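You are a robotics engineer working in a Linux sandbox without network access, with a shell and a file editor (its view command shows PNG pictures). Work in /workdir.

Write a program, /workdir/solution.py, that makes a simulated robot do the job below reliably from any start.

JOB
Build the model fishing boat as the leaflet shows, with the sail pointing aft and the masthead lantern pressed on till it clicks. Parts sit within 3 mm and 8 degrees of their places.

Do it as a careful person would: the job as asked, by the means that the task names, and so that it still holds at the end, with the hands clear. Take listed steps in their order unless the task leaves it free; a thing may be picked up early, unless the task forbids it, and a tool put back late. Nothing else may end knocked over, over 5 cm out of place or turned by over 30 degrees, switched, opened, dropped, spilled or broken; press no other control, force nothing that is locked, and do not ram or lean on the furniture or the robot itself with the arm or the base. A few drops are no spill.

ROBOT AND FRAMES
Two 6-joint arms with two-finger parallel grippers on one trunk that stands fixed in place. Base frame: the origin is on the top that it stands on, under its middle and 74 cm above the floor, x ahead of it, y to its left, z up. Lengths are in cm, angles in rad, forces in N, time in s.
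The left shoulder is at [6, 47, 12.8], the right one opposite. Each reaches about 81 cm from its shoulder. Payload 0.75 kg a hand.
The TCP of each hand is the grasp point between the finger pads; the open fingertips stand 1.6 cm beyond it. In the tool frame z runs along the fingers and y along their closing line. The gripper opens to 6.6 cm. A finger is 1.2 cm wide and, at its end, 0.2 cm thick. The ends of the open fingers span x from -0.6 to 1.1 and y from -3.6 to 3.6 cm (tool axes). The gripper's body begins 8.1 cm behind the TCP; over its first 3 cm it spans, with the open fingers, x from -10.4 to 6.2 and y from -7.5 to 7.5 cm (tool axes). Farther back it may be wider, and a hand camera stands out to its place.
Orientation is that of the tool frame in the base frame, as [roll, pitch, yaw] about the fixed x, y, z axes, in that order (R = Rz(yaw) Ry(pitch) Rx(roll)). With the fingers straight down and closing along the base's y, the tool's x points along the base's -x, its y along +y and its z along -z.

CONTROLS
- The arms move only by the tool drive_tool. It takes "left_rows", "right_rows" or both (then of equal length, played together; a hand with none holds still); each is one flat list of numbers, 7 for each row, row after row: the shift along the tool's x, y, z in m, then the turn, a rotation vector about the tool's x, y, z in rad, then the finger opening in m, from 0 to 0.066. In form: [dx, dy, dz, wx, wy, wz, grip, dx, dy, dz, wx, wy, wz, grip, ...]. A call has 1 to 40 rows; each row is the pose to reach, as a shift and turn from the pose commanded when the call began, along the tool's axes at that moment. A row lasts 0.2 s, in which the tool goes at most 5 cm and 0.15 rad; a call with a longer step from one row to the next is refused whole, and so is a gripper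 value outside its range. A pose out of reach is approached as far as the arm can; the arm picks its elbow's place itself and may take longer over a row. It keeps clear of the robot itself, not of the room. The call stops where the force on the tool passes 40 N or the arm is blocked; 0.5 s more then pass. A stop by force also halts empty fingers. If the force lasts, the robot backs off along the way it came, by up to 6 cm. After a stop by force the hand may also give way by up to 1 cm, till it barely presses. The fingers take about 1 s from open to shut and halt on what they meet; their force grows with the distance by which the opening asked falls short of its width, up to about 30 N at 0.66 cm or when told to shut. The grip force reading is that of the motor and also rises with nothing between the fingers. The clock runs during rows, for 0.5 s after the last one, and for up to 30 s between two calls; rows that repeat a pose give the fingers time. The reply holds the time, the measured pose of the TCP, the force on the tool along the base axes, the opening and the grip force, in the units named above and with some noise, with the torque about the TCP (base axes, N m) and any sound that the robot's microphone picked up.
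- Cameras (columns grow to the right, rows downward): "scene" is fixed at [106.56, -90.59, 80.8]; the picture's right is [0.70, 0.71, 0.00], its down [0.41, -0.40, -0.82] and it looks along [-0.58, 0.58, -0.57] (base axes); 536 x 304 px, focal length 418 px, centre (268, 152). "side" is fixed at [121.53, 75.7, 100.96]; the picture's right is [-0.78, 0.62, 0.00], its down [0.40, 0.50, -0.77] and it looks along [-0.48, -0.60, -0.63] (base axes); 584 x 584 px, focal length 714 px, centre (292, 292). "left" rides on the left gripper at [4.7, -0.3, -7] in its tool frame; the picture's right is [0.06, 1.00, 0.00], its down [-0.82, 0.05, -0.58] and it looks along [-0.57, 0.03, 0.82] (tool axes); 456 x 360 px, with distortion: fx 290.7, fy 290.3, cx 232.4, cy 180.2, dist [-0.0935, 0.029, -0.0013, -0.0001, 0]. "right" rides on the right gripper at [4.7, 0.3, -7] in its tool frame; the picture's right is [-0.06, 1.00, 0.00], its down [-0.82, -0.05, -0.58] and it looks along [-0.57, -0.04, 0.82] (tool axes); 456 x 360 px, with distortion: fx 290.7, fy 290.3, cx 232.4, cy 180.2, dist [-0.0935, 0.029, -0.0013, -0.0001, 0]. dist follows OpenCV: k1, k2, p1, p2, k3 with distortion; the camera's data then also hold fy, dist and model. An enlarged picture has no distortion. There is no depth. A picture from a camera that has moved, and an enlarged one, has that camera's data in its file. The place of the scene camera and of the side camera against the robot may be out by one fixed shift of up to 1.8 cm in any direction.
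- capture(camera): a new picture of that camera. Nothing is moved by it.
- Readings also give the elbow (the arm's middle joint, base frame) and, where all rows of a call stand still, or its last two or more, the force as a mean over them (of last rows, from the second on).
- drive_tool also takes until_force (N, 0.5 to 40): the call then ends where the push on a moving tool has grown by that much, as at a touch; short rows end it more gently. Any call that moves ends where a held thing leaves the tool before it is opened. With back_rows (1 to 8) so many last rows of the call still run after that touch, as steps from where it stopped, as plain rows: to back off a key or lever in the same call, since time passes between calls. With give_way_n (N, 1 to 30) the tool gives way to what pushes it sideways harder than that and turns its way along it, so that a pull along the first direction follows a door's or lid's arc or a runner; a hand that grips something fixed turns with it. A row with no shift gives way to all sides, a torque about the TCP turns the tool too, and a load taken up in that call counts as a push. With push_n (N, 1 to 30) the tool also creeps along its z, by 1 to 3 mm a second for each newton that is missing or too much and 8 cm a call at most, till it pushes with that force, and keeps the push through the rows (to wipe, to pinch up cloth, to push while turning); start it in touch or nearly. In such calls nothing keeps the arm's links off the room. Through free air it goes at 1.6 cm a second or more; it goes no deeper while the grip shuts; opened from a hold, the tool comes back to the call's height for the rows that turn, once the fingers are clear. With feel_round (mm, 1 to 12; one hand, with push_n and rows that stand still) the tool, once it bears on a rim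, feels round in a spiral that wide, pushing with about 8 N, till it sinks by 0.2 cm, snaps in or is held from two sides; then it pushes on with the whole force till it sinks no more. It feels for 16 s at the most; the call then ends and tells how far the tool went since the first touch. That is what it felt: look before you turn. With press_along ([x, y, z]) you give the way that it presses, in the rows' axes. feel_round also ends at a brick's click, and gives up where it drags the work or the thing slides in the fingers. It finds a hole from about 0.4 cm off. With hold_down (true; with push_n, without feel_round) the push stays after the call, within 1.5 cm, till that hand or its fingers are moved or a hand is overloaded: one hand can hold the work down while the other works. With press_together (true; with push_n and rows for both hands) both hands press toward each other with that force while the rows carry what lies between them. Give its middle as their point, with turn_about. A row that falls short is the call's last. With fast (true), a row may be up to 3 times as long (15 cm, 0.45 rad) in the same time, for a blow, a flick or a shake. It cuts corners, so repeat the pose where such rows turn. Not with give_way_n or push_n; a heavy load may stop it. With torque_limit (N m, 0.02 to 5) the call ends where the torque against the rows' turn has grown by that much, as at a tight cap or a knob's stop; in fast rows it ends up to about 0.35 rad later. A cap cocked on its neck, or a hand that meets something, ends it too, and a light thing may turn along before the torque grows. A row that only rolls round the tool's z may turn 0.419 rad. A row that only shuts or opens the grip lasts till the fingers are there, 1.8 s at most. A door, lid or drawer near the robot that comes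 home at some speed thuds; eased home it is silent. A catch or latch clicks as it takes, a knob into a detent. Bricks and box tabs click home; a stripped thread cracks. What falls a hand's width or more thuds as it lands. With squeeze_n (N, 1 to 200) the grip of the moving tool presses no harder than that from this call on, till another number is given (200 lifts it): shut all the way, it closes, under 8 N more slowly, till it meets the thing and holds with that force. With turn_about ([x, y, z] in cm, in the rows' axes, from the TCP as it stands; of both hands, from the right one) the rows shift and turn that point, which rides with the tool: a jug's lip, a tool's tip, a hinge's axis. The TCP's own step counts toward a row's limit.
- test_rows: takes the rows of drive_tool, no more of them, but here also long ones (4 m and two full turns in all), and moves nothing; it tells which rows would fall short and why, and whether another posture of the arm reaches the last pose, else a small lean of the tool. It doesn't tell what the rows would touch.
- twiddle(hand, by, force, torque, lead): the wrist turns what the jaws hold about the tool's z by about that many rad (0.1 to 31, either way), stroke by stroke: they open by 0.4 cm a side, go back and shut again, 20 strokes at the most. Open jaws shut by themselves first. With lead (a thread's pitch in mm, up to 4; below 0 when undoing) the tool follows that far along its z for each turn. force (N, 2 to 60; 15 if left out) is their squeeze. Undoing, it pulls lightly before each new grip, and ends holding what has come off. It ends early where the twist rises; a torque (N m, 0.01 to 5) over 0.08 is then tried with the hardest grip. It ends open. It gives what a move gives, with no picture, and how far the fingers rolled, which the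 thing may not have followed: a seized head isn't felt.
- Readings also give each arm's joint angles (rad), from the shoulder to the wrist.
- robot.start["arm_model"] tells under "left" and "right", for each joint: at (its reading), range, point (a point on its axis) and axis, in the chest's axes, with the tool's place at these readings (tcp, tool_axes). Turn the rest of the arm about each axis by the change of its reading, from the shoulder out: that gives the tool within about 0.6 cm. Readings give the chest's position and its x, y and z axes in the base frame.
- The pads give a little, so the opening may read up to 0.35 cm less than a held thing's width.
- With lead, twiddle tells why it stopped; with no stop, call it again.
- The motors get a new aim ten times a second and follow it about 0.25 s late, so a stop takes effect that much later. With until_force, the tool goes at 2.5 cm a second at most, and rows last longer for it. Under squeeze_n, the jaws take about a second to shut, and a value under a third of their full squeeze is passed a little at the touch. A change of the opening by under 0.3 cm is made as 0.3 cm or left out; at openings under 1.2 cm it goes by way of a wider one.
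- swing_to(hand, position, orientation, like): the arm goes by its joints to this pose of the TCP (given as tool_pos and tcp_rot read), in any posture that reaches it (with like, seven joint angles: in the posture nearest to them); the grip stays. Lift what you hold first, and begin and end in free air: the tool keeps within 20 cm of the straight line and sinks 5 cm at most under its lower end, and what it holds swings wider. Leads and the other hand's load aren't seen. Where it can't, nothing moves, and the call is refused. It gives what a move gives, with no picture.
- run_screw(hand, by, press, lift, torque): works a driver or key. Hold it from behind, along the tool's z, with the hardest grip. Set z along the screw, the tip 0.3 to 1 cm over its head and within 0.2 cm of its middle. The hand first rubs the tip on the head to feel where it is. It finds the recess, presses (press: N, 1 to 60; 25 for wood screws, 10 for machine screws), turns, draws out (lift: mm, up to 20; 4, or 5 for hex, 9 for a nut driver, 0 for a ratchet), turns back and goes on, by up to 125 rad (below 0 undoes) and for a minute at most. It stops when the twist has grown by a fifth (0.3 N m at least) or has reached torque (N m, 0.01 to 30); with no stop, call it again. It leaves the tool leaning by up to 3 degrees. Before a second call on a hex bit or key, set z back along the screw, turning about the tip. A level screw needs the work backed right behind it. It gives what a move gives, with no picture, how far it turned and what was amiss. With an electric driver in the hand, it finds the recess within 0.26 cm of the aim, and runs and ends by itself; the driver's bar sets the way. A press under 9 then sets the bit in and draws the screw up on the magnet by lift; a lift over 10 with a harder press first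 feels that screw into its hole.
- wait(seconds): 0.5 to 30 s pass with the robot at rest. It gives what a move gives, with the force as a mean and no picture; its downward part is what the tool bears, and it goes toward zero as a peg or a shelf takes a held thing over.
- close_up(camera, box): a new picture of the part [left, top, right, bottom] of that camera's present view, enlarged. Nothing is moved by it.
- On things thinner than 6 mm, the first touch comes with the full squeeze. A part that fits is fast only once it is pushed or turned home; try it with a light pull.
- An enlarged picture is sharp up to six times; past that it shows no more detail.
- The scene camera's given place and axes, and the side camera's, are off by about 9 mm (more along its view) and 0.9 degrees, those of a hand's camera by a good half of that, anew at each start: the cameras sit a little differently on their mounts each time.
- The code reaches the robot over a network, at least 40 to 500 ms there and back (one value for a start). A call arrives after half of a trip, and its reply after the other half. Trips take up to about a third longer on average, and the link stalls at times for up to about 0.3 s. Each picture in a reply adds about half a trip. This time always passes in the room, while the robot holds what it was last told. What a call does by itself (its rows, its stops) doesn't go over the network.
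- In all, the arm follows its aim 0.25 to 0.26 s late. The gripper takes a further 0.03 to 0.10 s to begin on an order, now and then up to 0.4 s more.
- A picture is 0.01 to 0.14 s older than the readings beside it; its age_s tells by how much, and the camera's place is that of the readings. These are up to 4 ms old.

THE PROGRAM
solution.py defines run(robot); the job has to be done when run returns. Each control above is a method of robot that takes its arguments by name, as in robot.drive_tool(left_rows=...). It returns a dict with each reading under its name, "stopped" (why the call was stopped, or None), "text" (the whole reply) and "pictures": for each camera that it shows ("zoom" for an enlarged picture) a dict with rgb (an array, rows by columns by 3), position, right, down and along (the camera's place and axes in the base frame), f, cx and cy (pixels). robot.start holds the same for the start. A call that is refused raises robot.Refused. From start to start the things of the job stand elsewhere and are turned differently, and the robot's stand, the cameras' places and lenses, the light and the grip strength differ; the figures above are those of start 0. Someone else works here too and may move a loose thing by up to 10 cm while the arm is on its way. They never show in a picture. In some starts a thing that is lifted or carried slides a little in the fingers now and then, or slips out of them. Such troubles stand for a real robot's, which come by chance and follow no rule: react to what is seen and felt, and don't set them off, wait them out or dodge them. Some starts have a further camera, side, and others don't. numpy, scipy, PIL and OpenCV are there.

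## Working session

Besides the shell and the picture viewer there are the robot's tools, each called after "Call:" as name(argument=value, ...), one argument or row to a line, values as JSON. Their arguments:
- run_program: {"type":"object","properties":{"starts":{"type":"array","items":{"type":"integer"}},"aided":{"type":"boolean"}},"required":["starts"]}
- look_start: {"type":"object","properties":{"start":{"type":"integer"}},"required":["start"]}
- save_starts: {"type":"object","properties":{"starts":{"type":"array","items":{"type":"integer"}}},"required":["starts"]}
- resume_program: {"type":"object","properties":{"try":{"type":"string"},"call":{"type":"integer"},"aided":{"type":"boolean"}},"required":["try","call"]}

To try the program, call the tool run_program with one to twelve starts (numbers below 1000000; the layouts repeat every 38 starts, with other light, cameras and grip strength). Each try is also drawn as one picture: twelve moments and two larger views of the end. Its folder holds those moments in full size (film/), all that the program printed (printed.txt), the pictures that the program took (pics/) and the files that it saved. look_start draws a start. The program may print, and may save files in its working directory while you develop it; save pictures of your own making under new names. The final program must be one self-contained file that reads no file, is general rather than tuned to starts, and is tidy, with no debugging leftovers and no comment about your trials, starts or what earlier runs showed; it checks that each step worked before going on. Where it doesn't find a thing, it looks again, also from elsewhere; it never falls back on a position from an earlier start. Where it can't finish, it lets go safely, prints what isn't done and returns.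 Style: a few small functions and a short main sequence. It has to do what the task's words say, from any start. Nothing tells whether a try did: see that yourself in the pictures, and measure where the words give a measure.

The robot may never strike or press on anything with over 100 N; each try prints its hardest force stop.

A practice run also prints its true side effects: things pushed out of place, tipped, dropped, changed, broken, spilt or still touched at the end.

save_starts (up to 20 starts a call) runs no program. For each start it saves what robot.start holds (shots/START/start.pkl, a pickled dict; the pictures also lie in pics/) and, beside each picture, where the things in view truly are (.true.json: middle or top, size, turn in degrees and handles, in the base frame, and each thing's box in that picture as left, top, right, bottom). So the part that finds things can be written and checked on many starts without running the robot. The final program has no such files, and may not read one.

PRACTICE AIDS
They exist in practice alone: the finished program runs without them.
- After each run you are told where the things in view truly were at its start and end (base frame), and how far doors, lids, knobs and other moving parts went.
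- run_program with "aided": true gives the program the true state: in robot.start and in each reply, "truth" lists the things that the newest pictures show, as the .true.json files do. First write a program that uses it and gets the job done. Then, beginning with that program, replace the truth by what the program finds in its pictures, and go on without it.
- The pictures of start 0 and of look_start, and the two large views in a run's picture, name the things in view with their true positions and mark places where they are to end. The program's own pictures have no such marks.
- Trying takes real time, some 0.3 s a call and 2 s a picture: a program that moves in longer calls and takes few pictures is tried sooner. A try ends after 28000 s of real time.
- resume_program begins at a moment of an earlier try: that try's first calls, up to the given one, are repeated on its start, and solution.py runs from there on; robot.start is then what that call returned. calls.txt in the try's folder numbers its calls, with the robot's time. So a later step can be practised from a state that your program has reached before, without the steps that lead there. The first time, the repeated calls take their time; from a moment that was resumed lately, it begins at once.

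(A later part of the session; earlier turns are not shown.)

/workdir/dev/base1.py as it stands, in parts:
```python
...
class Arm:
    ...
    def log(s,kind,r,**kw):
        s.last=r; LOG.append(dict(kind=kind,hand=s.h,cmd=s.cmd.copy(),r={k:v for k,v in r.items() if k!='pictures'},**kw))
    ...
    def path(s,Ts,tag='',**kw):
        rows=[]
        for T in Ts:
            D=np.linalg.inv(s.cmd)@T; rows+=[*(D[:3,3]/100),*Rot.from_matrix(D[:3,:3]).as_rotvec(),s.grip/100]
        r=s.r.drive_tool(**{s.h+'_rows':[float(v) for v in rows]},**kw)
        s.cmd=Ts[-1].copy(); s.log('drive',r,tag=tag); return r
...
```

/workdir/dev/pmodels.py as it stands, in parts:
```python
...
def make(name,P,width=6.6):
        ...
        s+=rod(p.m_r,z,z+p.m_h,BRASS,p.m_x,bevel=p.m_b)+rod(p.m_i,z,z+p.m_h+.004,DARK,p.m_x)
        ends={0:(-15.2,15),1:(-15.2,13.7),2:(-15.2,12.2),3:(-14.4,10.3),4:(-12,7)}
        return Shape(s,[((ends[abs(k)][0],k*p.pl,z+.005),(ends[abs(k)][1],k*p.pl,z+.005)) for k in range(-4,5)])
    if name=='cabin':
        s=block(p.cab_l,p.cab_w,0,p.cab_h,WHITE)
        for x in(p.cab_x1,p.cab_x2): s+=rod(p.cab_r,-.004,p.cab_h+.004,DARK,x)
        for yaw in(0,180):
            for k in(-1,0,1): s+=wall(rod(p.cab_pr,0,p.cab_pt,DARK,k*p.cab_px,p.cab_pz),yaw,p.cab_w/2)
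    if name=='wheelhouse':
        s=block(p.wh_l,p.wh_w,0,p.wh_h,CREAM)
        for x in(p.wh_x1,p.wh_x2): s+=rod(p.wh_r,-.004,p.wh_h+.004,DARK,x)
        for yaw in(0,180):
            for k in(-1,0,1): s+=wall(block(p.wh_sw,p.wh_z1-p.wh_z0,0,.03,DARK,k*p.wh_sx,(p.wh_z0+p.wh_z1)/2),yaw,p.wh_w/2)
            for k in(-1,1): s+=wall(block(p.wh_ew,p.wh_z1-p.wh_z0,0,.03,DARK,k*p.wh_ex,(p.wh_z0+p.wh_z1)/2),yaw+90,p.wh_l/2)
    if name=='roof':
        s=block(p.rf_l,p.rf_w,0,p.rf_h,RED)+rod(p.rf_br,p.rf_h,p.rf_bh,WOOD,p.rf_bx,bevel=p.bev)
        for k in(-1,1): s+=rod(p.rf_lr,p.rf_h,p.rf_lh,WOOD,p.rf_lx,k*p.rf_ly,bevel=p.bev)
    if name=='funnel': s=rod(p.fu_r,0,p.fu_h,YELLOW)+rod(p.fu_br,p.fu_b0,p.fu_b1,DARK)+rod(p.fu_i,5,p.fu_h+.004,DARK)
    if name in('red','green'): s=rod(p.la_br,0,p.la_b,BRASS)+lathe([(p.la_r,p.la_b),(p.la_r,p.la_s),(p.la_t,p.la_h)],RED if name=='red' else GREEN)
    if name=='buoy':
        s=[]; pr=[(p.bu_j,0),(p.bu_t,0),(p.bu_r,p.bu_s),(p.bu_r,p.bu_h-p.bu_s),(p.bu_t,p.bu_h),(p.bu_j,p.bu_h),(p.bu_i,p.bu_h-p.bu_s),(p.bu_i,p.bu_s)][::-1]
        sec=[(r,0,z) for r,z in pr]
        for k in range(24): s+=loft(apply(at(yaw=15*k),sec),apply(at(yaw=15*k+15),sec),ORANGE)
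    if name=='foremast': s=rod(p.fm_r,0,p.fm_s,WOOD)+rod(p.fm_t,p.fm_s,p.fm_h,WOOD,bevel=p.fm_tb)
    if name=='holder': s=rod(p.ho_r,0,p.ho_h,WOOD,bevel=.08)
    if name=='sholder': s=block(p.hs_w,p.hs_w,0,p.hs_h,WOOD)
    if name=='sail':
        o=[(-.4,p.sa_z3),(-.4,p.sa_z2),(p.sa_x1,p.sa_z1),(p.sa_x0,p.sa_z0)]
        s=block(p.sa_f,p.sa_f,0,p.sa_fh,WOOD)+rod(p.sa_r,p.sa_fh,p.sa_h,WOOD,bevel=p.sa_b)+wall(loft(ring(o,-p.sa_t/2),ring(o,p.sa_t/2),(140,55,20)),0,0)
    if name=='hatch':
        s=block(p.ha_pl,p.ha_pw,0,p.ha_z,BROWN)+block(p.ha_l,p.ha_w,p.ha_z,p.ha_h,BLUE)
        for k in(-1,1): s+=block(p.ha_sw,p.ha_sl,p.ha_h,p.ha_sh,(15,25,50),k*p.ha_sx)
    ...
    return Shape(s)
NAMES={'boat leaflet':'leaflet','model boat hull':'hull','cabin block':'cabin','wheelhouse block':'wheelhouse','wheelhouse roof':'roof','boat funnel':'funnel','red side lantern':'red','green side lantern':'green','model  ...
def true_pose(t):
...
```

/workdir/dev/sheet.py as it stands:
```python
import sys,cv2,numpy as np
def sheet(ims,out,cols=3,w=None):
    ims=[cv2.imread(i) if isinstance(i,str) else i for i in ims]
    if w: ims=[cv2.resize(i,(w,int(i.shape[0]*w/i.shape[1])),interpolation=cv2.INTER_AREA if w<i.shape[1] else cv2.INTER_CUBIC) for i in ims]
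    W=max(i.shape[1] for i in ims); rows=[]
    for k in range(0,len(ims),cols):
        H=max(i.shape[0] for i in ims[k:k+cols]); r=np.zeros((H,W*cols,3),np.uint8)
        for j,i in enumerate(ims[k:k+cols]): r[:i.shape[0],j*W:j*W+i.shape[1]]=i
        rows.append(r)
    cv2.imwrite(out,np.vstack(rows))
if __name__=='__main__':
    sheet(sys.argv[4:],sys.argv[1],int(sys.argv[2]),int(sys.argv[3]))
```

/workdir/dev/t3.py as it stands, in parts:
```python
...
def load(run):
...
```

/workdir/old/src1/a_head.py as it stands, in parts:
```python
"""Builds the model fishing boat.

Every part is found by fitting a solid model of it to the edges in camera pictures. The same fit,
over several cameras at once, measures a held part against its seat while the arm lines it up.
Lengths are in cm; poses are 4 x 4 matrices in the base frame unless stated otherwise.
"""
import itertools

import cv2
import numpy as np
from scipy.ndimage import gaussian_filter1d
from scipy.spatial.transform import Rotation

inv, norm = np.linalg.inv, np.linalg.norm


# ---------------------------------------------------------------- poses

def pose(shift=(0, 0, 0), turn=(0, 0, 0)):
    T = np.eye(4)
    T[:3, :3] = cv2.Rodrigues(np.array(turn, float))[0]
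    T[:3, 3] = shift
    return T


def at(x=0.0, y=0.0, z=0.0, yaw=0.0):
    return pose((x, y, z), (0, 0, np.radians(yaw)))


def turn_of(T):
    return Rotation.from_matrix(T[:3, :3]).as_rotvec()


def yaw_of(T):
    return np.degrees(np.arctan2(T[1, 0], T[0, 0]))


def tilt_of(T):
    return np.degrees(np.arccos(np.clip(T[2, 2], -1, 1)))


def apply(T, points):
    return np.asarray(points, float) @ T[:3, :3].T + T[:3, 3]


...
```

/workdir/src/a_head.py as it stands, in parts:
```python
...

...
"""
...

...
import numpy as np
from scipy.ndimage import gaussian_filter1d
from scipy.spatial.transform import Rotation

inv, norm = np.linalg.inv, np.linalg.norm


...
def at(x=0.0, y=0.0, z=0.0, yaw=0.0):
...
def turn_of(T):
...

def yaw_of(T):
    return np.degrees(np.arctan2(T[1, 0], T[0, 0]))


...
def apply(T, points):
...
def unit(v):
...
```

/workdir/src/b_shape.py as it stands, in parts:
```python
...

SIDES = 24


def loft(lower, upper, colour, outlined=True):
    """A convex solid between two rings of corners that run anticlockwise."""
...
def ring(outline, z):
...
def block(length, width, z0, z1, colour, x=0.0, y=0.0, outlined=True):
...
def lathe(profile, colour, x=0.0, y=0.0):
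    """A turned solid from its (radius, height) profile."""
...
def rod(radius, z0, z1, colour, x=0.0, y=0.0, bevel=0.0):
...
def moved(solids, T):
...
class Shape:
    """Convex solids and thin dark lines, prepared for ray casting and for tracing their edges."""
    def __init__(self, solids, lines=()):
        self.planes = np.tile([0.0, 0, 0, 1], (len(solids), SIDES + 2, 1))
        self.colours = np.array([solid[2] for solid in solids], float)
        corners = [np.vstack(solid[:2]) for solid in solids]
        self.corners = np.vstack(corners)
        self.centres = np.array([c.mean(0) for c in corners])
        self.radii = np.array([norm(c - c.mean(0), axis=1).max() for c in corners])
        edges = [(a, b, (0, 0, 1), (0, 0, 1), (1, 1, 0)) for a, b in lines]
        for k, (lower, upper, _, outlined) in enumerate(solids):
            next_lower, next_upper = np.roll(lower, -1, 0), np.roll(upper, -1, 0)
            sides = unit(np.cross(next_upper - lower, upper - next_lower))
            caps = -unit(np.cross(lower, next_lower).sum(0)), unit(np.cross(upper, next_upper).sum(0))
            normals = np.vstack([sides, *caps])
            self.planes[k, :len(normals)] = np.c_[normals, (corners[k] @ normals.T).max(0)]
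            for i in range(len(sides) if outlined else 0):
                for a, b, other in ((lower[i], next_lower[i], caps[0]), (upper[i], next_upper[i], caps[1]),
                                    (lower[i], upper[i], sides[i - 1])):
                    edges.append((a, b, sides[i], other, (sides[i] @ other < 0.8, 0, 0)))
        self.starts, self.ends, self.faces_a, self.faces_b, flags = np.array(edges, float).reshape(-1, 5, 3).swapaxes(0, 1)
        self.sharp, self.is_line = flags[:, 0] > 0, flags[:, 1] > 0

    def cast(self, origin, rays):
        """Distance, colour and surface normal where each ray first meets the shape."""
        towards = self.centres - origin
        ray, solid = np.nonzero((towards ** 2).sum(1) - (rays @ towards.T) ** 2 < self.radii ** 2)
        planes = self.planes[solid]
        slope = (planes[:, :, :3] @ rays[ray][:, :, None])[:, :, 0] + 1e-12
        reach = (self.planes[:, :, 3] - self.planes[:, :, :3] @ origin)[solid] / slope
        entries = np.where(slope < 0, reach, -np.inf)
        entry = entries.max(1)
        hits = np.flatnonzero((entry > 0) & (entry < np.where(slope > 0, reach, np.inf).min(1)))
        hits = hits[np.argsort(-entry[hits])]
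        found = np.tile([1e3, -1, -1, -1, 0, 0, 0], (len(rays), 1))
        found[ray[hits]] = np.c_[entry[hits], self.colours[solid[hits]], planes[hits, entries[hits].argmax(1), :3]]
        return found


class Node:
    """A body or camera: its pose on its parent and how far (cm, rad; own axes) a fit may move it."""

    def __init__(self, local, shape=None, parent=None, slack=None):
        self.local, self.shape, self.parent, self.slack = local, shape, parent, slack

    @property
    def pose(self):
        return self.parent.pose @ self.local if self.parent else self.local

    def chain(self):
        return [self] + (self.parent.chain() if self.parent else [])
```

View /workdir/tmp/a.png

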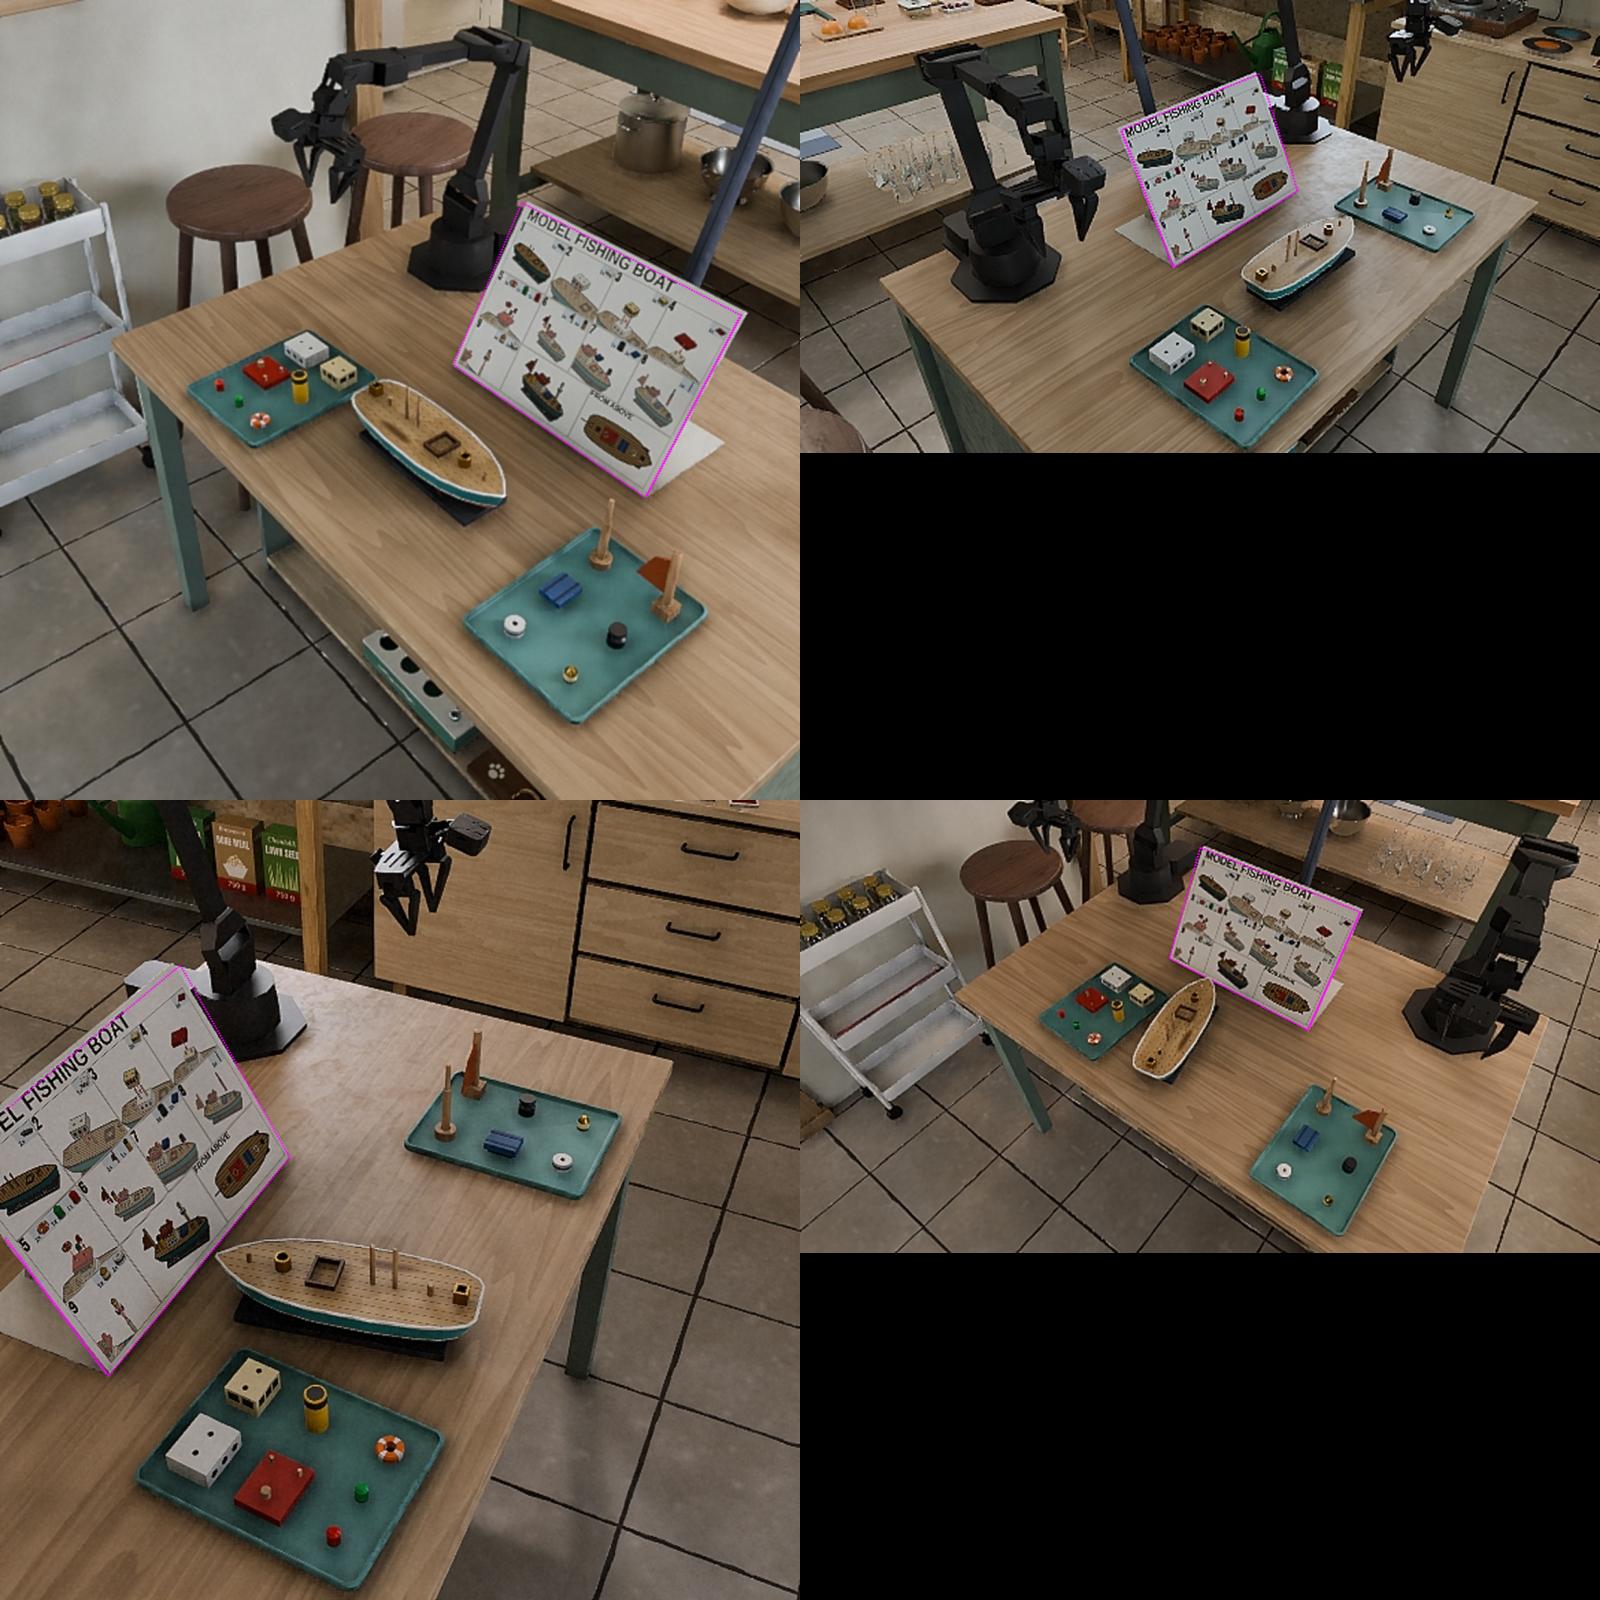

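```bash
cd /workdir && python - <<'EOF'
s=open('src/b_shape.py').read()
s=s[:s.index("class Node:")].rstrip()+'''

    def distance(self, points, within):
        """How far each point is from the shape, counted up to within."""
        point, solid = np.nonzero(norm(points[:, None] - self.centres, axis=2) < self.radii + within)
        planes = self.planes[solid]
        found = np.full(len(points), float(within))
        np.minimum.at(found, point, ((planes[:, :, :3] @ points[point][:, :, None])[:, :, 0] - planes[:, :, 3]).max(1))
        return found


class Body:
    """Anything with a pose, on its own or riding on a parent: a part, a hand, a camera."""

    def __init__(self, name, shape=None, local=None, parent=None):
        self.name, self.shape, self.local, self.parent = name, shape, local, parent

    @property
    def pose(self):
        return self.parent.pose @ self.local if self.parent else self.local

    @property
    def place(self):
        return self.pose[:3, 3]

    @property
    def middle(self):
        return apply(self.pose, self.shape.middle)

    def chain(self):
        return [self] + (self.parent.chain() if self.parent else [])

    def ride_on(self, parent):
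        self.local, self.parent = inv(parent.pose) @ self.pose if parent else self.pose, parent
'''
s=s.replace("        self.centres = np.array(","        self.middle = (self.corners.min(0) + self.corners.max(0)) / 2\n        self.radius = norm(self.corners - self.middle, axis=1).max()\n        self.centres = np.array(")
open('src/b_shape.py','w').write(s)
EOF
cat > src/c_models.py <<'EOF'


# ---------------------------------------------------------------- the kit

WOOD, DECK, TABLE, BROWN = (140, 100, 65), (150, 118, 78), (130, 102, 78), (45, 30, 20)
WHITE, CREAM, BRASS, DARK = (168, 162, 156), (160, 143, 100), (90, 60, 8), (22, 21, 21)
RED, GREEN, YELLOW, BLUE = (124, 22, 8), (10, 92, 35), (135, 95, 4), (35, 60, 92)
ORANGE, RUST, TEAL = (165, 70, 25), (100, 40, 13), (55, 88, 85)
DECK_Z, TRAY_Z = 6.2, 0.5


def on_wall(solids, yaw, distance):
    """Stands solids that were drawn flat on the upright wall that faces -y, turned by yaw."""
    return moved(solids, at(yaw=yaw) @ at(y=-distance) @ pose(turn=(np.pi / 2, 0, 0)))


def hull_shape():
    side = [(-15.5, 2.58), (-14.82, 3.59), (-13.09, 4.48), (-10.15, 5.09), (-4.04, 5.5), (2.98, 5.4),
            (7.46, 4.71), (10.83, 3.58), (13.42, 2.08), (15.5, 0.22)]
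    rail, z = np.array([(x, -y) for x, y in side] + side[::-1]), DECK_Z
    keel, waterline = ring(rail * (0.75, 0.3), 1.5), ring(rail * (0.9, 0.8), z - 3)
    solids = (block(24.83, 8.33, 0, 1.2, DARK) + loft(keel, waterline, BROWN, False)
              + loft(waterline, ring(rail, z - 0.1), TEAL, False) + loft(ring(rail, z - 0.1), ring(rail, z), DECK, False)
              + block(1.62, 1.62, z, z + 1.75, BRASS, -13.4) + block(1, 1, z, z + 1.754, DARK, -13.4)
              + rod(0.945, z, z + 1.73, BRASS, 7.4) + rod(0.6, z, z + 1.734, DARK, 7.4))
    for x, radius, height in ((-9.9, 0.39, 1.6), (-5.8, 0.295, 6.05), (-3.2, 0.295, 6.05), (11.49, 0.28, 1.05)):
        solids += rod(radius, z, z + height, WOOD, x, bevel=0.1)
    for k in (-1, 1):
        solids += block(0.37, 4.44, z, z + 0.75, BROWN, 2.4 + k * 1.54) + block(3.45, 0.37, z, z + 0.75, BROWN, 2.4, k * 2.035)
    for a, b in zip(rail, np.roll(rail, 1, 0)):
        heading = np.degrees(np.arctan2(*(b - a)[::-1]))
        solids += moved(rod(0.195, 0, norm(b - a), WHITE), at(*a, z, heading) @ pose(turn=(0, np.pi / 2, 0)))
    seams = [(-15.2, 15), (-15.2, 13.7), (-15.2, 12.2), (-14.4, 10.3), (-12, 7)]
    return Shape(solids, [[(x, 1.1 * k, z + 0.005) for x in seams[abs(k)]] for k in range(-4, 5)])


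def tray_shape():
    centres = np.repeat([(8.9, 11.9), (-8.9, 11.9), (-8.9, -11.9), (8.9, -11.9)], 4, axis=0)
    angles = (np.arange(4)[:, None] + np.linspace(0, 1, 4)).ravel() * np.pi / 2
    outer, inner = (centres + r * np.c_[np.cos(angles), np.sin(angles)] for r in (1.09, 0.69))
    solids = loft(ring(outer, 0), ring(outer, TRAY_Z - 0.01), TEAL, False)
    for i in range(len(outer)):
        piece = [outer[i - 1], outer[i], inner[i], inner[i - 1]]
        solids += loft(ring(piece, TRAY_Z), ring(piece, 1.05), TEAL)
    return Shape(solids)


def leaflet_shape():
    sheet = [[(21 * i, y + j, z) for i, j in ((1, 0.3), (-1, 0.3), (-1, 0), (1, 0))] for y, z in ((-9.55, 0.2), (4.07, 26.35))]
    foot = [(20.5, 9.6, 0), (-20.5, 9.6, 0), (-20.5, -9, 0), (20.5, -9, 0)]
    return Shape(loft(*sheet, WHITE) + loft(foot, np.array(sheet[1]) * (0.97, 1, 0.97), WHITE, False))


def cabin_solids():
    solids = block(6.01, 5.01, 0, 2.35, WHITE)
    for k in (-1, 1):
        solids += rod(0.32, -0.004, 2.354, DARK, 1.3 * k)
        solids += on_wall(sum((rod(0.46, 0, 0.015, DARK, x, 1.145) for x in (-1.8, 0, 1.8)), []), 90 + 90 * k, 2.505)
    return solids


def wheelhouse_solids():
    solids = block(4.61, 4.0, 0, 2.76, CREAM)
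    for k in (-1, 1):
        solids += rod(0.32, -0.004, 2.764, DARK, 1.3 * k)
        solids += on_wall(sum((block(0.99, 1.08, 0, 0.03, DARK, x, 1.825) for x in (-1.3, 0, 1.3)), []), 90 + 90 * k, 2.0)
        solids += on_wall(sum((block(1.38, 1.08, 0, 0.03, DARK, x, 1.825) for x in (-0.9, 0.9)), []), 90 * k, 2.305)
    return solids


def roof_solids():
    return (block(6.6, 5.39, 0, 1.14, RED) + rod(0.5, 1.14, 2.28, WOOD, -1.5, bevel=0.1)
            + rod(0.25, 1.14, 2.1, WOOD, 2.1, 1.7, 0.1) + rod(0.25, 1.14, 2.1, WOOD, 2.1, -1.7, 0.1))


def side_lantern_solids(colour):
    return rod(0.705, 0, 0.265, BRASS) + lathe([(0.685, 0.265), (0.685, 1.475), (0.39, 1.8)], colour)


def lifebuoy_solids():
    return lathe([(1.3, 0), (1.5, 0.19), (1.5, 0.81), (1.3, 1.0)], ORANGE) + rod(0.62, -0.004, 1.004, ORANGE)


def funnel_solids():
    return rod(1.2, 0, 5.16, YELLOW) + rod(1.212, 3.99, 5.05, DARK) + rod(0.94, 5, 5.164, DARK)


def sail_solids():
    cloth = [(-0.4, 3.25), (-0.4, 9.44), (-3.0, 8.0), (-5.19, 3.65)]
    return (block(1, 1, 0, 1.8, WOOD) + rod(0.605, 1.8, 11.15, WOOD, bevel=0.12)
            + on_wall(loft(ring(cloth, -0.18), ring(cloth, 0.18), RUST), 0, 0))


def hatch_solids():
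    return (block(2.55, 3.55, 0, 0.73, BROWN) + block(3.56, 4.54, 0.73, 1.76, BLUE)
            + block(0.4, 4.6, 1.76, 1.86, BLUE, -1) + block(0.4, 4.6, 1.76, 1.86, BLUE, 1))


def capstan_solids():
    return lathe([(1.195, 0), (1.195, 1.32), (0.9, 1.6), (0.9, 1.9), (1.195, 2.18), (1.1, 2.6)], DARK)


def foremast_solids():
    return rod(0.605, 0, 8.1, WOOD, bevel=0.05) + rod(0.35, 8.1, 11.95, WOOD, bevel=0.15)


def barrel_solids():
    return rod(1.31, 0, 1.33, WHITE) + rod(1.32, 0.5, 0.86, BLUE) + rod(0.37, -0.004, 1.334, DARK)


def masthead_solids():
    return lathe([(0.805, 0), (0.805, 1.45), (0.33, 2.05)], BRASS) + rod(0.815, 0.46, 1.29, CREAM)


class Part(Body):
    """A part of the boat.

    It belongs at seat on the body named carrier and slides down by travel to get there. It looks
    the same after a turn by period degrees (0: round). The fingertips take it at one of heights,
    across widths (along its y, then along its x)."""

    def __init__(self, name, solids, carrier, seat, travel, period, heights, widths):
        super().__init__(name, Shape(solids))
        self.carrier, self.seat, self.travel, self.period = carrier, at(*seat), travel, period
        self.heights, self.widths = heights, widths
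        self.top = self.shape.corners[:, 2].max()


def kit():
    """The parts in the leaflet's order. The hull's x points to the bow and its y to port."""
    return [
        Part("cabin", cabin_solids(), "hull", (-4.5, 0, DECK_Z), 6.1, 180, (1.1,), (5.0, 6.0)),
        Part("wheelhouse", wheelhouse_solids(), "hull", (-4.5, 0, 8.6), 3.7, 180, (1.3,), (4.0, 4.6)),
        Part("roof", roof_solids(), "hull", (-4.5, 0, 11.4), 0.9, 360, (0.6,), (5.4,)),
        Part("red lantern", side_lantern_solids(RED), "roof", (2.1, 1.7, 1.2), 0.9, 0, (0.9,), (1.4,)),
        Part("green lantern", side_lantern_solids(GREEN), "roof", (2.1, -1.7, 1.2), 0.9, 0, (0.9,), (1.4,)),
        Part("lifebuoy", lifebuoy_solids(), "roof", (-1.5, 0, 1.2), 1.1, 0, (0.5,), (3.0,)),
        Part("funnel", funnel_solids(), "hull", (-9.9, 0, DECK_Z), 1.6, 0, (3.2, 4.2), (2.4,)),
        Part("sail", sail_solids(), "hull", (-13.4, 0, DECK_Z), 1.8, 360, (10.1,), (1.2,)),
        Part("hatch cover", hatch_solids(), "hull", (2.4, 0, DECK_Z), 0.8, 180, (1.25,), (4.6, 3.6)),
        Part("capstan", capstan_solids(), "hull", (11.5, 0, DECK_Z), 1.1, 0, (0.9,), (2.4,)),
        Part("foremast", foremast_solids(), "hull", (7.4, 0, DECK_Z), 1.8, 0, (6.8,), (1.2,)),
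        Part("barrel", barrel_solids(), "foremast", (0, 0, 8.1), 3.9, 0, (0.65,), (2.6,)),
        Part("masthead lantern", masthead_solids(), "foremast", (0, 0, 11.0), 1.0, 0, (0.7,), (1.6,)),
    ]


def hand_shape(opening):
    """The gripper in the tool frame. Only the ends of the fingers are exact enough to be traced."""
    solids = block(4.4, 15, -12, -7.6, DARK, outlined=False) + block(5.6, 4.8, -14.5, -9, DARK, -7.6, outlined=False)
    solids += block(6, 6, -22, -12, DARK, outlined=False)
    for k in (1, -1):
        root, middle, tip = ([(x, k * (opening / 2 + y), z) for x, y in ((x1, y1), (x0, y1), (x0, y0), (x1, y0))][::k]
                             for x0, x1, y0, y1, z in ((-2.9, 2.9, 0.85, 2.7, -6.8), (-2.02, 1.82, 0.52, 2.44, -3.5),
                                                       (-0.135, 0.846, 0.0, 0.14, 1.59)))
        solids += loft(root, middle, DARK, False) + loft(middle, tip, DARK)
    return Shape(solids)
EOF
cat > src/d_fit.py <<'EOF'


# ---------------------------------------------------------------- fitting models to pictures

def camera_pose(picture):
    T = pose(picture["position"])
    T[:3, :3] = Rotation.from_matrix(np.array([picture[k] for k in ("right", "down", "along")]).T).as_matrix()
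    return T


def tone(rgb):
    """Log brightness, scaled down, and two log hue ratios: differences of these hardly depend on the light."""
    return np.log(np.asarray(rgb, np.float32) + 20) @ np.float32([[0.2, 0.7, 0.4], [0.2, -0.7, 0.4], [0.2, 0, -0.8]])


class View:
    """A picture and the camera that took it."""

    def __init__(self, picture, camera):
        self.camera = camera
        self.rgb = picture["rgb"].astype(np.float32)
        self.size = np.array(self.rgb.shape[1::-1])
        self.focal = np.array([picture["f"], picture.get("fy", picture["f"])])
        self.centre = np.array([picture["cx"], picture["cy"]]) - 0.5
        self.lens = np.array(picture.get("dist", np.zeros(5)))

    def project(self, points):
        p = apply(inv(self.camera.pose), points)
        x, y = p[..., 0] / np.maximum(p[..., 2], 0.3), p[..., 1] / np.maximum(p[..., 2], 0.3)
        k1, k2, p1, p2, k3 = self.lens
        r2 = np.minimum(x * x + y * y, 1.5)
        radial = 1 + r2 * (k1 + r2 * (k2 + r2 * k3))
        bent = (x * radial + 2 * p1 * x * y + p2 * (r2 + 2 * x * x), y * radial + p1 * (r2 + 2 * y * y) + 2 * p2 * x * y)
        return np.stack(bent, -1) * self.focal + self.centre

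    def scale(self, points):
        """Pixels to the centimetre at these points."""
        return self.focal[0] / norm(points - self.camera.place, axis=-1)

    def shows(self, pixels, border=3):
        return ((pixels > border) & (pixels < self.size - 1 - border)).all(-1)

    def may_show(self, body):
        x, y, z = apply(inv(self.camera.pose), body.middle)
        low, high = -1.1 * self.centre / self.focal, 1.1 * (self.size - self.centre) / self.focal
        low, high = np.minimum(low, low / 1.1), np.maximum(high, high / 1.1)
        return bool(((low * z - (x, y)) / np.hypot(1, low) < body.shape.radius).all()
                    and (((x, y) - high * z) / np.hypot(1, high) < body.shape.radius).all())

    def colours(self, pixels):
        return cv2.remap(self.rgb, pixels.astype(np.float32), None, cv2.INTER_LINEAR, borderMode=cv2.BORDER_REPLICATE)

    def coarse(self, shrink):
        """The picture made smaller, and its edges as vectors of twice their normal's angle."""
        small = cv2.resize(self.rgb, None, fx=1 / shrink, fy=1 / shrink, interpolation=cv2.INTER_AREA)
        smooth = cv2.GaussianBlur(small, (0, 0), 0.7)
        gx, gy = [cv2.Sobel(smooth, -1, *order) / 8 for order in ((1, 0), (0, 1))]
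        energy = (gx * gx + gy * gy).sum(2) + (0.04 * (smooth.mean(2) + 40)) ** 2
        return small, np.dstack([(gx * gx - gy * gy).sum(2) / energy, 2 * (gx * gy).sum(2) / energy])


def doubled(normals):
    a, b = normals.T
    return np.float32([a * a - b * b, 2 * a * b]).T


def cast(bodies, origin, targets):
    """Distance, colour and normal of what is seen from origin in the direction of each target."""
    rays = unit(targets - origin)
    seen = np.tile(NOTHING, (len(rays), 1))
    for body in bodies:
        T, towards = body.pose, body.middle - origin
        near = np.flatnonzero(towards @ towards - (rays @ towards) ** 2 < body.shape.radius ** 2)
        if len(near):
            hits = body.shape.cast(apply(inv(T), origin), rays[near] @ T[:3, :3])
            nearer = hits[:, 0] < seen[near, 0]
            seen[near[nearer]] = hits[nearer]
    return seen


class Outline:
    """Points along the edges of one body that a view should show, given all bodies around."""

    def __init__(self, view, body, bodies, count):
        self.view, self.body = view, body
        shape, T, eye = body.shape, body.pose, view.camera.place
        to_eye = apply(inv(T), eye) - shape.starts
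        front_a, front_b = (to_eye * shape.faces_a).sum(1) > 0, (to_eye * shape.faces_b).sum(1) > 0
        edges = np.flatnonzero((front_a != front_b) | (front_a & shape.sharp))
        spans = shape.ends - shape.starts
        pixels = view.project(apply(T, shape.starts[edges, None] + np.linspace(0, 1, 9)[:, None] * spans[edges, None]))
        lengths = norm(np.diff(np.clip(pixels, 0, view.size), axis=1), axis=2)
        lengths *= view.shows(pixels[:, 1:]) | view.shows(pixels[:, :-1])
        marks = np.arange(0.5, lengths.sum(), max(3.0, lengths.sum() / count))
        place = np.interp(marks, np.r_[0, np.cumsum(lengths + 1e-9)], np.arange(lengths.size + 1) / 8)
        edge = edges[place.astype(int)]
        points, along = shape.starts[edge] + place[:, None] % 1 * spans[edge], unit(spans[edge])
        world = apply(T, points)
        across = unit(np.cross(world - eye, along @ T[:3, :3].T)) / view.scale(world)[:, None]
        on, plus, minus = np.split(cast(bodies, eye, np.vstack([world, world + 0.3 * across, world - 0.3 * across])), 3)
        contrast = norm(plus[:, 1:4] - minus[:, 1:4], axis=1) > 1
        step = abs(plus[:, 0] - minus[:, 0]) > 0.3 + 4 * norm(across, axis=1)
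        crease = (plus[:, 4:] * minus[:, 4:]).sum(1) < 0.4
        keep = ((on[:, 0] > norm(world - eye, axis=1) - 0.05) & (contrast | step | crease | shape.is_line[edge])
                & view.shows(view.project(world)))
        self.points, self.along, self.is_line = points[keep], along[keep], shape.is_line[edge[keep]]
        change = tone(plus[keep, 1:4]) - tone(minus[keep, 1:4])
        known = (plus[keep, 1] >= 0) & (minus[keep, 1] >= 0) & (norm(change, axis=1) > 0.25)
        self.polarity = unit(change) * known[:, None]
        self.scale = view.scale(world[keep])
        self.support = np.zeros(len(self.points))

    def pixels(self):
        """Where the points fall in the picture, and the edge normals there."""
        pixels, further = self.view.project(apply(self.body.pose, [self.points, self.points + 0.01 * self.along]))
        return pixels, unit(further - pixels)[:, ::-1] * (-1, 1)

    def motion(self, movers):
        """Pixel motion of each point for a small shift and turn of each mover, in its parent's axes."""
        C, world = self.view.camera.pose, apply(self.body.pose, self.points)
        p = apply(inv(C), world)
        gain = (C[:3, :2].T - (p[:, :2] / p[:, 2:])[:, :, None] * C[:3, 2]) * (self.view.focal[0] / p[:, 2])[:, None, None]
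        result = np.zeros((len(p), 2, len(movers), 6))
        for k, mover in enumerate(movers):
            sign = (mover in self.body.chain()) - (mover in self.view.camera.chain())
            if sign:
                axes = sign * (mover.parent.pose[:3, :3] if mover.parent else np.eye(3))
                result[:, :, k, :3] = gain @ axes
                result[:, :, k, 3:] = np.cross((world - mover.place)[:, None], gain) @ axes
        return result.reshape(len(p), 2, 6 * len(movers))

    def match(self, spread):
        """Offset along each normal to the likeliest picture edge within some spreads, and the normals."""
        pixels, normals = self.pixels()
        reach = np.ceil(min(3 * spread.max(), 60)) + 3
        offsets = np.arange(-reach, reach + 0.1, 0.5)
        line = pixels[:, None] + offsets[:, None] * normals[:, None]
        profile = sum(self.view.colours(line + k * normals[:, None, ::-1] * (1, -1)) for k in (-1, 0, 1)) / 3
        grey = cv2.transform(profile, np.full((1, 3), 1 / 3))
        strength = np.where(self.is_line[:, None], 6 * smoothed(smoothed(grey, 1.5, True), 1.5, True),
                            length(smoothed(profile, 1.5, True))) / (smoothed(grey, 4) + 40)
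        change = smoothed(tone(profile), 2.5, True)
        agreement = np.clip(0.3 + 1.5 * (change @ self.polarity[:, :, None])[:, :, 0] / (length(change) + 1e-9), 0, 1)
        agreement[~self.polarity.any(1)] = 1
        left, mid, right = strength[:, :-2], strength[:, 1:-1], strength[:, 2:]
        where = offsets[1:-1] + 0.25 * np.clip((right - left) / np.maximum(2 * mid - left - right, 1e-9), -1, 1)
        clear = np.clip((mid - 0.006) / 0.03, 0, 1) * ((mid > left) & (mid >= right)) * agreement[:, 1:-1]
        odds = clear * np.sqrt(np.maximum(mid, 0) / (mid * clear).max(1, keepdims=True).clip(1e-6))
        odds = odds * np.exp(-0.5 * (where / spread[:, None]) ** 2)
        best = np.arange(len(pixels)), odds.argmax(1)
        self.support = odds[best] / (odds.sum(1) + 0.15)
        return where[best], normals


def smoothed(rows, sigma, slope=False):
    """Each row, or its slope, after Gaussian smoothing."""
    x = np.arange(-int(3.5 * sigma), int(3.5 * sigma) + 1)
    kernel = cv2.getGaussianKernel(len(x), sigma).T * (x / sigma ** 2 if slope else 1)
    return cv2.filter2D(rows, -1, kernel, borderType=cv2.BORDER_REPLICATE)


def length(image):
    return np.sqrt(cv2.transform(image * image, np.ones((1, 3))))


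def trace(views, shown, bodies):
    """The outlines of the shown bodies in each view."""
    outlines = []
    for view in views:
        around = [body for body in bodies if view.may_show(body)]
        outlines += [Outline(view, body, around, 1200 if body.name == "hull" else 300) for body in shown if body in around]
    return [outline for outline in outlines if len(outline.points)]


def nudge(movers, steps):
    for mover, step in zip(movers, steps.reshape(-1, 6)):
        T = pose(turn=step[3:]) @ mover.local
        T[:3, 3] = mover.local[:3, 3] + step[:3]
        mover.local = T


def stiffness(slack):
    return 1 / np.maximum(np.concatenate(list(slack.values())), 1e-5) ** 2


class Fit:
    """Moves bodies until the outlines of the shown ones lie on the pictures' edges.

    slack maps each body that may move to how far it may be out (three shifts, three turns, in its
    parent's axes). spread is how far (cm) the outlines may be off to begin with."""

    def __init__(self, views, shown, bodies, slack, spread, priors=None):
        priors = priors or [body.local for body in slack]
        for spreads in np.split(np.geomspace(spread, 0.02, 12), 2):
            self.outlines = trace(views, shown, bodies)
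            for spread in spreads:
                normal = np.diag(stiffness(slack))
                pull = normal @ np.concatenate([difference(prior, body.local) for body, prior in zip(slack, priors)])
                for outline in self.outlines:
                    blur = np.hypot(0.8, spread * outline.scale)
                    offset, normals = outline.match(blur)
                    rows = (normals[:, None] @ outline.motion(slack))[:, 0]
                    weighted = rows.T * 0.3 * outline.support / blur ** 2
                    normal += weighted @ rows
                    pull += weighted @ offset
                nudge(slack, np.linalg.solve(normal, pull))
        covariance = inv(normal)
        self.covariance = {body: covariance[6 * k:6 * k + 6, 6 * k:6 * k + 6] for k, body in enumerate(slack)}

    def support(self, *bodies):
        """The share of these bodies' outlines (or of all) that lies on edges."""
        shares = [outline.support for outline in self.outlines if not bodies or outline.body in bodies]
        return sum(share.sum() for share in shares) / (sum(map(len, shares)) + 5)


def search(view, shown, bodies, slack, reach, rolls=(0,)):
    """Moves bodies roughly into place from a guess that is up to reach pixels, and a roll, out in one view."""
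    outlines = trace([view], shown, bodies)
    if not outlines:
        return
    shrink = float(np.clip(reach / 16, 1, 6))
    small, edges = view.coarse(shrink)
    slopes = np.dstack([cv2.Sobel(tone(small), -1, *order) / 8 for order in ((1, 0), (0, 1))])
    r = int(reach / shrink)
    features = np.dstack([slopes / np.sqrt((slopes ** 2).sum(2, keepdims=True) + 0.04 ** 2), edges])
    features = np.pad(features, ((r, r), (r, r), (0, 0)))
    pixels, normals = (np.vstack(part) for part in zip(*(o.pixels() for o in outlines)))
    polarity = np.vstack([o.polarity for o in outlines])
    steps = ~np.concatenate([o.is_line for o in outlines])
    weights = np.float32(np.hstack([normals[:, :1] * polarity, normals[:, 1:] * polarity, doubled(normals) / 2]))
    best, shifts = -np.inf, None
    for roll in rolls:
        rolled = (pixels - pixels.mean(0)) @ at(yaw=roll)[:2, :2].T + pixels.mean(0)
        cells = np.clip((rolled + 0.5) / shrink, 0, np.array(small.shape[1::-1]) - 1).astype(int)
        score = np.zeros((2 * r + 1, 2 * r + 1), np.float32)
        for (x, y), weight in zip(cells[steps], weights[steps]):
            score += features[y:y + 2 * r + 1, x:x + 2 * r + 1] @ weight
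        _, peak, _, cell = cv2.minMaxLoc(score)
        if peak > best:
            best, shifts = peak, rolled + (np.array(cell) - r) * shrink - pixels
    rows = np.vstack([o.motion(slack) for o in outlines]).reshape(shifts.size, -1)
    nudge(slack, np.linalg.solve(np.diag(stiffness(slack)) * len(rows) / 10 + rows.T @ rows, rows.T @ shifts.ravel()))


def likeness(colours, colour):
    return np.exp(-((tone(colours) - tone(colour)) ** 2).sum(-1) / 0.12)


class Scanner:
    """Scores one view for a body standing at each place of a level grid."""

    def __init__(self, view, body, others, centre, reach, step):
        self.view, self.body, self.cells = view, body, 2 * int(reach / step) + 1
        shrink = max(1.0, step * view.scale(centre))
        small, self.edges = view.coarse(shrink)
        self.inside = np.ones(small.shape[:2], np.float32)
        unexplained = self.inside.copy()
        for other in others:
            for corners, colour in zip(other.shape.solids, other.shape.colours):
                if likeness(body.shape.colours, colour).max() > 0.3:
                    outline = cv2.convexHull(np.int32((view.project(apply(other.pose, corners)) + 0.5) / shrink))
                    cv2.fillConvexPoly(unexplained, outline, 0.4)
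        self.likeness = {colour: likeness(small, colour) * unexplained for colour in set(map(tuple, body.shape.colours))}
        lens = np.array([[view.focal[0], 0, view.centre[0] + 0.5 - shrink / 2],
                         [0, view.focal[1], view.centre[1] + 0.5 - shrink / 2], [0, 0, shrink]])
        self.projection = lens @ inv(view.camera.pose)[:3] @ at(-step * (self.cells // 2), -step * (self.cells // 2))
        self.step = step

    def sample(self, image, point):
        """What the image shows of this point of the body, for each place of the grid."""
        warp = np.column_stack([self.projection[:, :2] * self.step, self.projection @ (*point, 1)])
        return cv2.warpPerspective(image, warp, (self.cells, self.cells), flags=cv2.INTER_LINEAR | cv2.WARP_INVERSE_MAP)

    def shares(self):
        """For each place: the shares of matching edges, of matching colours, and of the body in view."""
        view, body = self.view, self.body
        outline = Outline(view, body, [body], 250 if body.name == "hull" else 100)
        corners = view.project(apply(body.pose, body.shape.corners))
        grid = np.dstack(np.meshgrid(*np.linspace(corners.min(0), corners.max(0), 11)[1:-1].T)).reshape(-1, 2)
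        rays = unit(np.c_[(grid - view.centre) / view.focal, np.ones(len(grid))] @ view.camera.pose[:3, :3].T)
        hits = cast([body], view.camera.place, view.camera.place + rays)
        surface = [(view.camera.place + hit[0] * ray, tuple(hit[1:4])) for hit, ray in zip(hits, rays) if hit[1] >= 0]
        steps = ~outline.is_line
        if not steps.any() or not surface:
            return np.zeros((3, self.cells, self.cells))
        edges = zip(apply(body.pose, outline.points[steps]), doubled(outline.pixels()[1][steps]))
        return np.array([sum(cv2.transform(self.sample(self.edges, point), normal[None]) for point, normal in edges) / steps.sum(),
                         sum(self.sample(self.likeness[colour], point) for point, colour in surface) / len(surface),
                         np.mean([self.sample(self.inside, point) for point, _ in surface[::6]], 0)])


def scan(views, body, others, guesses, reach, step):
    """For each guess, the best pose within a level shift of it: a list of (score, pose), best first."""
    scanners = [Scanner(view, body, others, guesses[0][:3, 3], reach, step) for view in views]
    found = []
    for body.local in guesses:
        edges, colours, seen = sum(scanner.shares() for scanner in scanners)
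        _, score, _, cell = cv2.minMaxLoc(np.sqrt(edges.clip(0) * colours) / np.maximum(seen + 0.1, 1))
        found.append((score, at(*(np.array(cell) - len(seen) // 2) * step) @ body.local))
    return sorted(found, key=lambda entry: -entry[0])
EOF
python - <<'EOF'
s=open('/workdir/src/b_shape.py').read()
s=s.replace("SIDES = 24\n","SIDES = 24\nNOTHING = (1e3, -1, -1, -1, 0, 0, 0)\n").replace("np.tile([1e3, -1, -1, -1, 0, 0, 0],","np.tile(NOTHING,")
s=s.replace("        corners = [np.vstack(solid[:2]) for solid in solids]\n","        self.solids = corners = [np.vstack(solid[:2]) for solid in solids]\n")
open('/workdir/src/b_shape.py','w').write(s)
s=open('/workdir/src/a_head.py').read().replace("from scipy.ndimage import gaussian_filter1d\n","")
s=s.replace("def yaw_of",'''def difference(A, B):
    """The shift and turn that take pose B to pose A."""
    return np.r_[A[:3, 3] - B[:3, 3], turn_of(A @ inv(B))]


def yaw_of''')
open('/workdir/src/a_head.py','w').write(s)
EOF
cat > dev/ld.py <<'EOF'
import sys,pickle,json,time,os,glob
os.environ['OMP_NUM_THREADS']=os.environ['OPENBLAS_NUM_THREADS']='1'
sys.path.insert(0,'/workdir/dev')
for f in sorted(glob.glob('/workdir/src/*.py')): exec(compile(open(f).read(),f,'exec'))
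cv2.setNumThreads(1)
from sheet import sheet
np.set_printoptions(precision=3,suppress=True,linewidth=200)
NAMES={'model boat hull':'hull','boat leaflet':'leaflet','cabin block':'cabin','wheelhouse block':'wheelhouse','wheelhouse roof':'roof','boat funnel':'funnel','red side lantern':'red lantern','green side lantern':'green lantern','model lifebuoy':'lifebuoy','foremast':'foremast','mizzen sail':'sail','hatch cover':'hatch cover','model capstan':'capstan','lookout barrel':'barrel','masthead lantern':'masthead lantern','teal parts tray':'tray'}
def draw(view,outs,scale=2):
    im=cv2.resize(view.rgb[:,:,::-1].astype(np.uint8),None,fx=scale,fy=scale,interpolation=cv2.INTER_CUBIC)
    for o in outs:
        if o.view is view and len(o.points):
            for p,s in zip(o.pixels()[0],o.support):
                cv2.circle(im,tuple(np.int32(((p+.5)*scale-.5)*16)),12,(0,255,0) if s>.4 else (255,0,255),-1,cv2.LINE_AA,4)
    return im
EOF
cat > dev/t8.py <<'EOF'
from ld import *
LAY=pickle.load(open('tmp/lay.pkl','rb'))
for s in range(int(sys.argv[1]),38,2):
    st=pickle.load(open(f'shots/{s}/start.pkl','rb')); out=''
    for c in('scene','side'):
        p=st['pictures'][c]; cam=Body(c,local=camera_pose(p)); v=View(p,cam); hull=Body('hull',hull_shape()); t=time.time()
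        f=scan([v],hull,[],[at(48,0,0,y) for y in range(0,360,6)],26,.7); T=LAY[s]['hull']
        e=lambda f:(yaw_of(f[1])-T['yaw']+180)%360-180
        out+=f" | {c} {f[0][0]:.2f} {[x[0] for x in f if abs(e(x))>30][0]:.2f} {(f[0][1][:2,3]-T['centre'][:2]).round(1)} {e(f[0]):.0f} {time.time()-t:.1f}s"
    print(s,out,flush=True)
EOF
python dev/t8.py 0 > tmp/o0 & python dev/t8.py 1 > tmp/o1; wait; cat tmp/o0 tmp/o1
```

```text
0  | scene 0.53 0.36 [ 2.5 -2. ] 0 2.4s | side 0.63 0.49 [2.5 0.1] 0 2.2s
2  | scene 0.59 0.52 [0.  0.8] 1 2.1s | side 0.54 0.40 [0.7 0.1] 1 1.8s
4  | scene 0.57 0.48 [ 0.5 -2.1] 0 2.0s | side 0.60 0.42 [ 0.5 -2.8] 0 2.6s
6  | scene 0.54 0.39 [ 4.1 -1.4] 3 2.5s | side 0.54 0.46 [2.  2.8] 3 2.4s
8  | scene 0.54 0.41 [-1.  -0.6] 0 2.3s | side 0.57 0.46 [-1.   0.1] 0 2.3s
10  | scene 0.55 0.44 [1.1 4.9] 0 2.1s | side 0.60 0.43 [1.1 0.7] 0 2.0s
12  | scene 0.59 0.44 [ 2.5 -2.7] 0 2.1s | side 0.58 0.43 [-1.   0.1] 0 2.9s
14  | scene 0.54 0.41 [-1.4  4. ] 0 2.1s | side 0.49 0.43 [-1.4  0.5] 0 2.2s
16  | scene 0.63 0.51 [-1.   2.2] 0 2.2s | side 0.56 0.42 [-1.   0.1] 6 2.8s
18  | scene 0.59 0.49 [-1.  -0.6] 0 2.4s | side 0.61 0.46 [ 0.4 -2.7] 0 2.2s
20  | scene 0.49 0.40 [-2.4  6.1] 4 2.2s | side 0.59 0.50 [1.1 2.6] -2 2.0s
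22  | scene 0.57 0.49 [-2.9 -0.4] -1 2.1s | side 0.62 0.49 [-1.5  1. ] -1 2.1s
24  | scene 0.59 0.47 [-1.7 -0.6] 0 2.3s | side 0.60 0.49 [-1.7  0.1] 0 2.6s
26  | scene 0.54 0.45 [-1.7 -2. ] 0 2.2s | side 0.62 0.46 [ 0.4 -1.3] 0 2.4s
28  | scene 0.59 0.44 [2.4 2. ] -0 2.1s | side 0.58 0.50 [-1.8 -0.1] -0 2.6s
30  | scene 0.48 0.40 [-1.   2.2] 0 2.0s | side 0.56 0.43 [-1.7  1.5] 0 2.2s
32  | scene 0.49 0.37 [1.9 0.1] 1 2.4s | side 0.51 0.44 [ 1.2 -1.3] 1 2.4s
34  | scene 0.51 0.44 [-3.5 -2.2] 2 2.4s | side 0.55 0.44 [-0.7  0.6] 2 2.5s
36  | scene 0.62 0.47 [-1.7  0. ] 0 2.3s | side 0.56 0.41 [-1.  -1.4] 0 2.2s
1  | scene 0.58 0.45 [ 0.1 -3. ] 2 2.4s | side 0.55 0.46 [ 0.1 -1.6] 2 2.3s
3  | scene 0.58 0.46 [-1. -2.] 0 2.1s | side 0.60 0.47 [1.8 0.8] 0 2.1s
5  | scene 0.56 0.42 [1.1 0.6] 0 2.6s | side 0.57 0.44 [ 1.1 -1.5] 0 2.4s
7  | scene 0.63 0.50 [1.1 1.5] 0 2.3s | side 0.58 0.40 [-1.7  1.5] 0 2.2s
9  | scene 0.54 0.44 [-1.8  0.9] 1 2.2s | side 0.52 0.43 [-2.5  2.3] 1 2.6s
11  | scene 0.59 0.47 [1.3 0.9] 3 2.3s | side 0.56 0.44 [1.3 1.6] -3 2.3s
13  | scene 0.56 0.40 [1.8 0.1] 0 2.4s | side 0.59 0.45 [1.1 1.5] 0 2.6s
15  | scene 0.49 0.37 [ 4.6 -2.9] -2 2.6s | side 0.55 0.47 [ 1.1 -0.8] 4 2.4s
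17  | scene 0.49 0.42 [-1.2 -0.7] 3 2.9s | side 0.55 0.46 [-0.5 -0.7] -3 2.0s
19  | scene 0.56 0.47 [-1.1 -0.2] 3 2.1s | side 0.54 0.46 [-0.4  1.2] 3 2.7s
21  | scene 0.57 0.43 [2.5 2.9] 0 2.2s | side 0.59 0.48 [1.1 0.8] 0 2.2s
23  | scene 0.55 0.47 [3.2 1.8] -0 2.3s | side 0.60 0.46 [ 0.4 -1. ] -0 2.2s
25  | scene 0.50 0.37 [0.4 2.2] 0 3.1s | side 0.59 0.47 [-1.   1.5] 0 2.3s
27  | scene 0.55 0.44 [-1.7  2.9] 0 2.0s | side 0.55 0.44 [-0.3  1.5] 0 2.3s
29  | scene 0.61 0.49 [1.8 0.8] 0 2.6s | side 0.54 0.42 [ 0.4 -1.3] 0 2.7s
31  | scene 0.59 0.44 [ 0.7 -1.8] -2 2.7s | side 0.54 0.43 [0.7 0.3] -2 2.7s
33  | scene 0.55 0.46 [ 2.5 -2. ] -2 2.7s | side 0.50 0.39 [1.1 0.1] -2 2.7s
35  | scene 0.52 0.40 [ 2.7 -1.9] 0 2.6s | side 0.54 0.48 [-0.1  0.9] 0 2.1s
37  | scene 0.56 0.41 [-2.3 -2.1] 0 2.2s | side 0.52 0.42 [-0.2 -2.1] 0 2.0s
```

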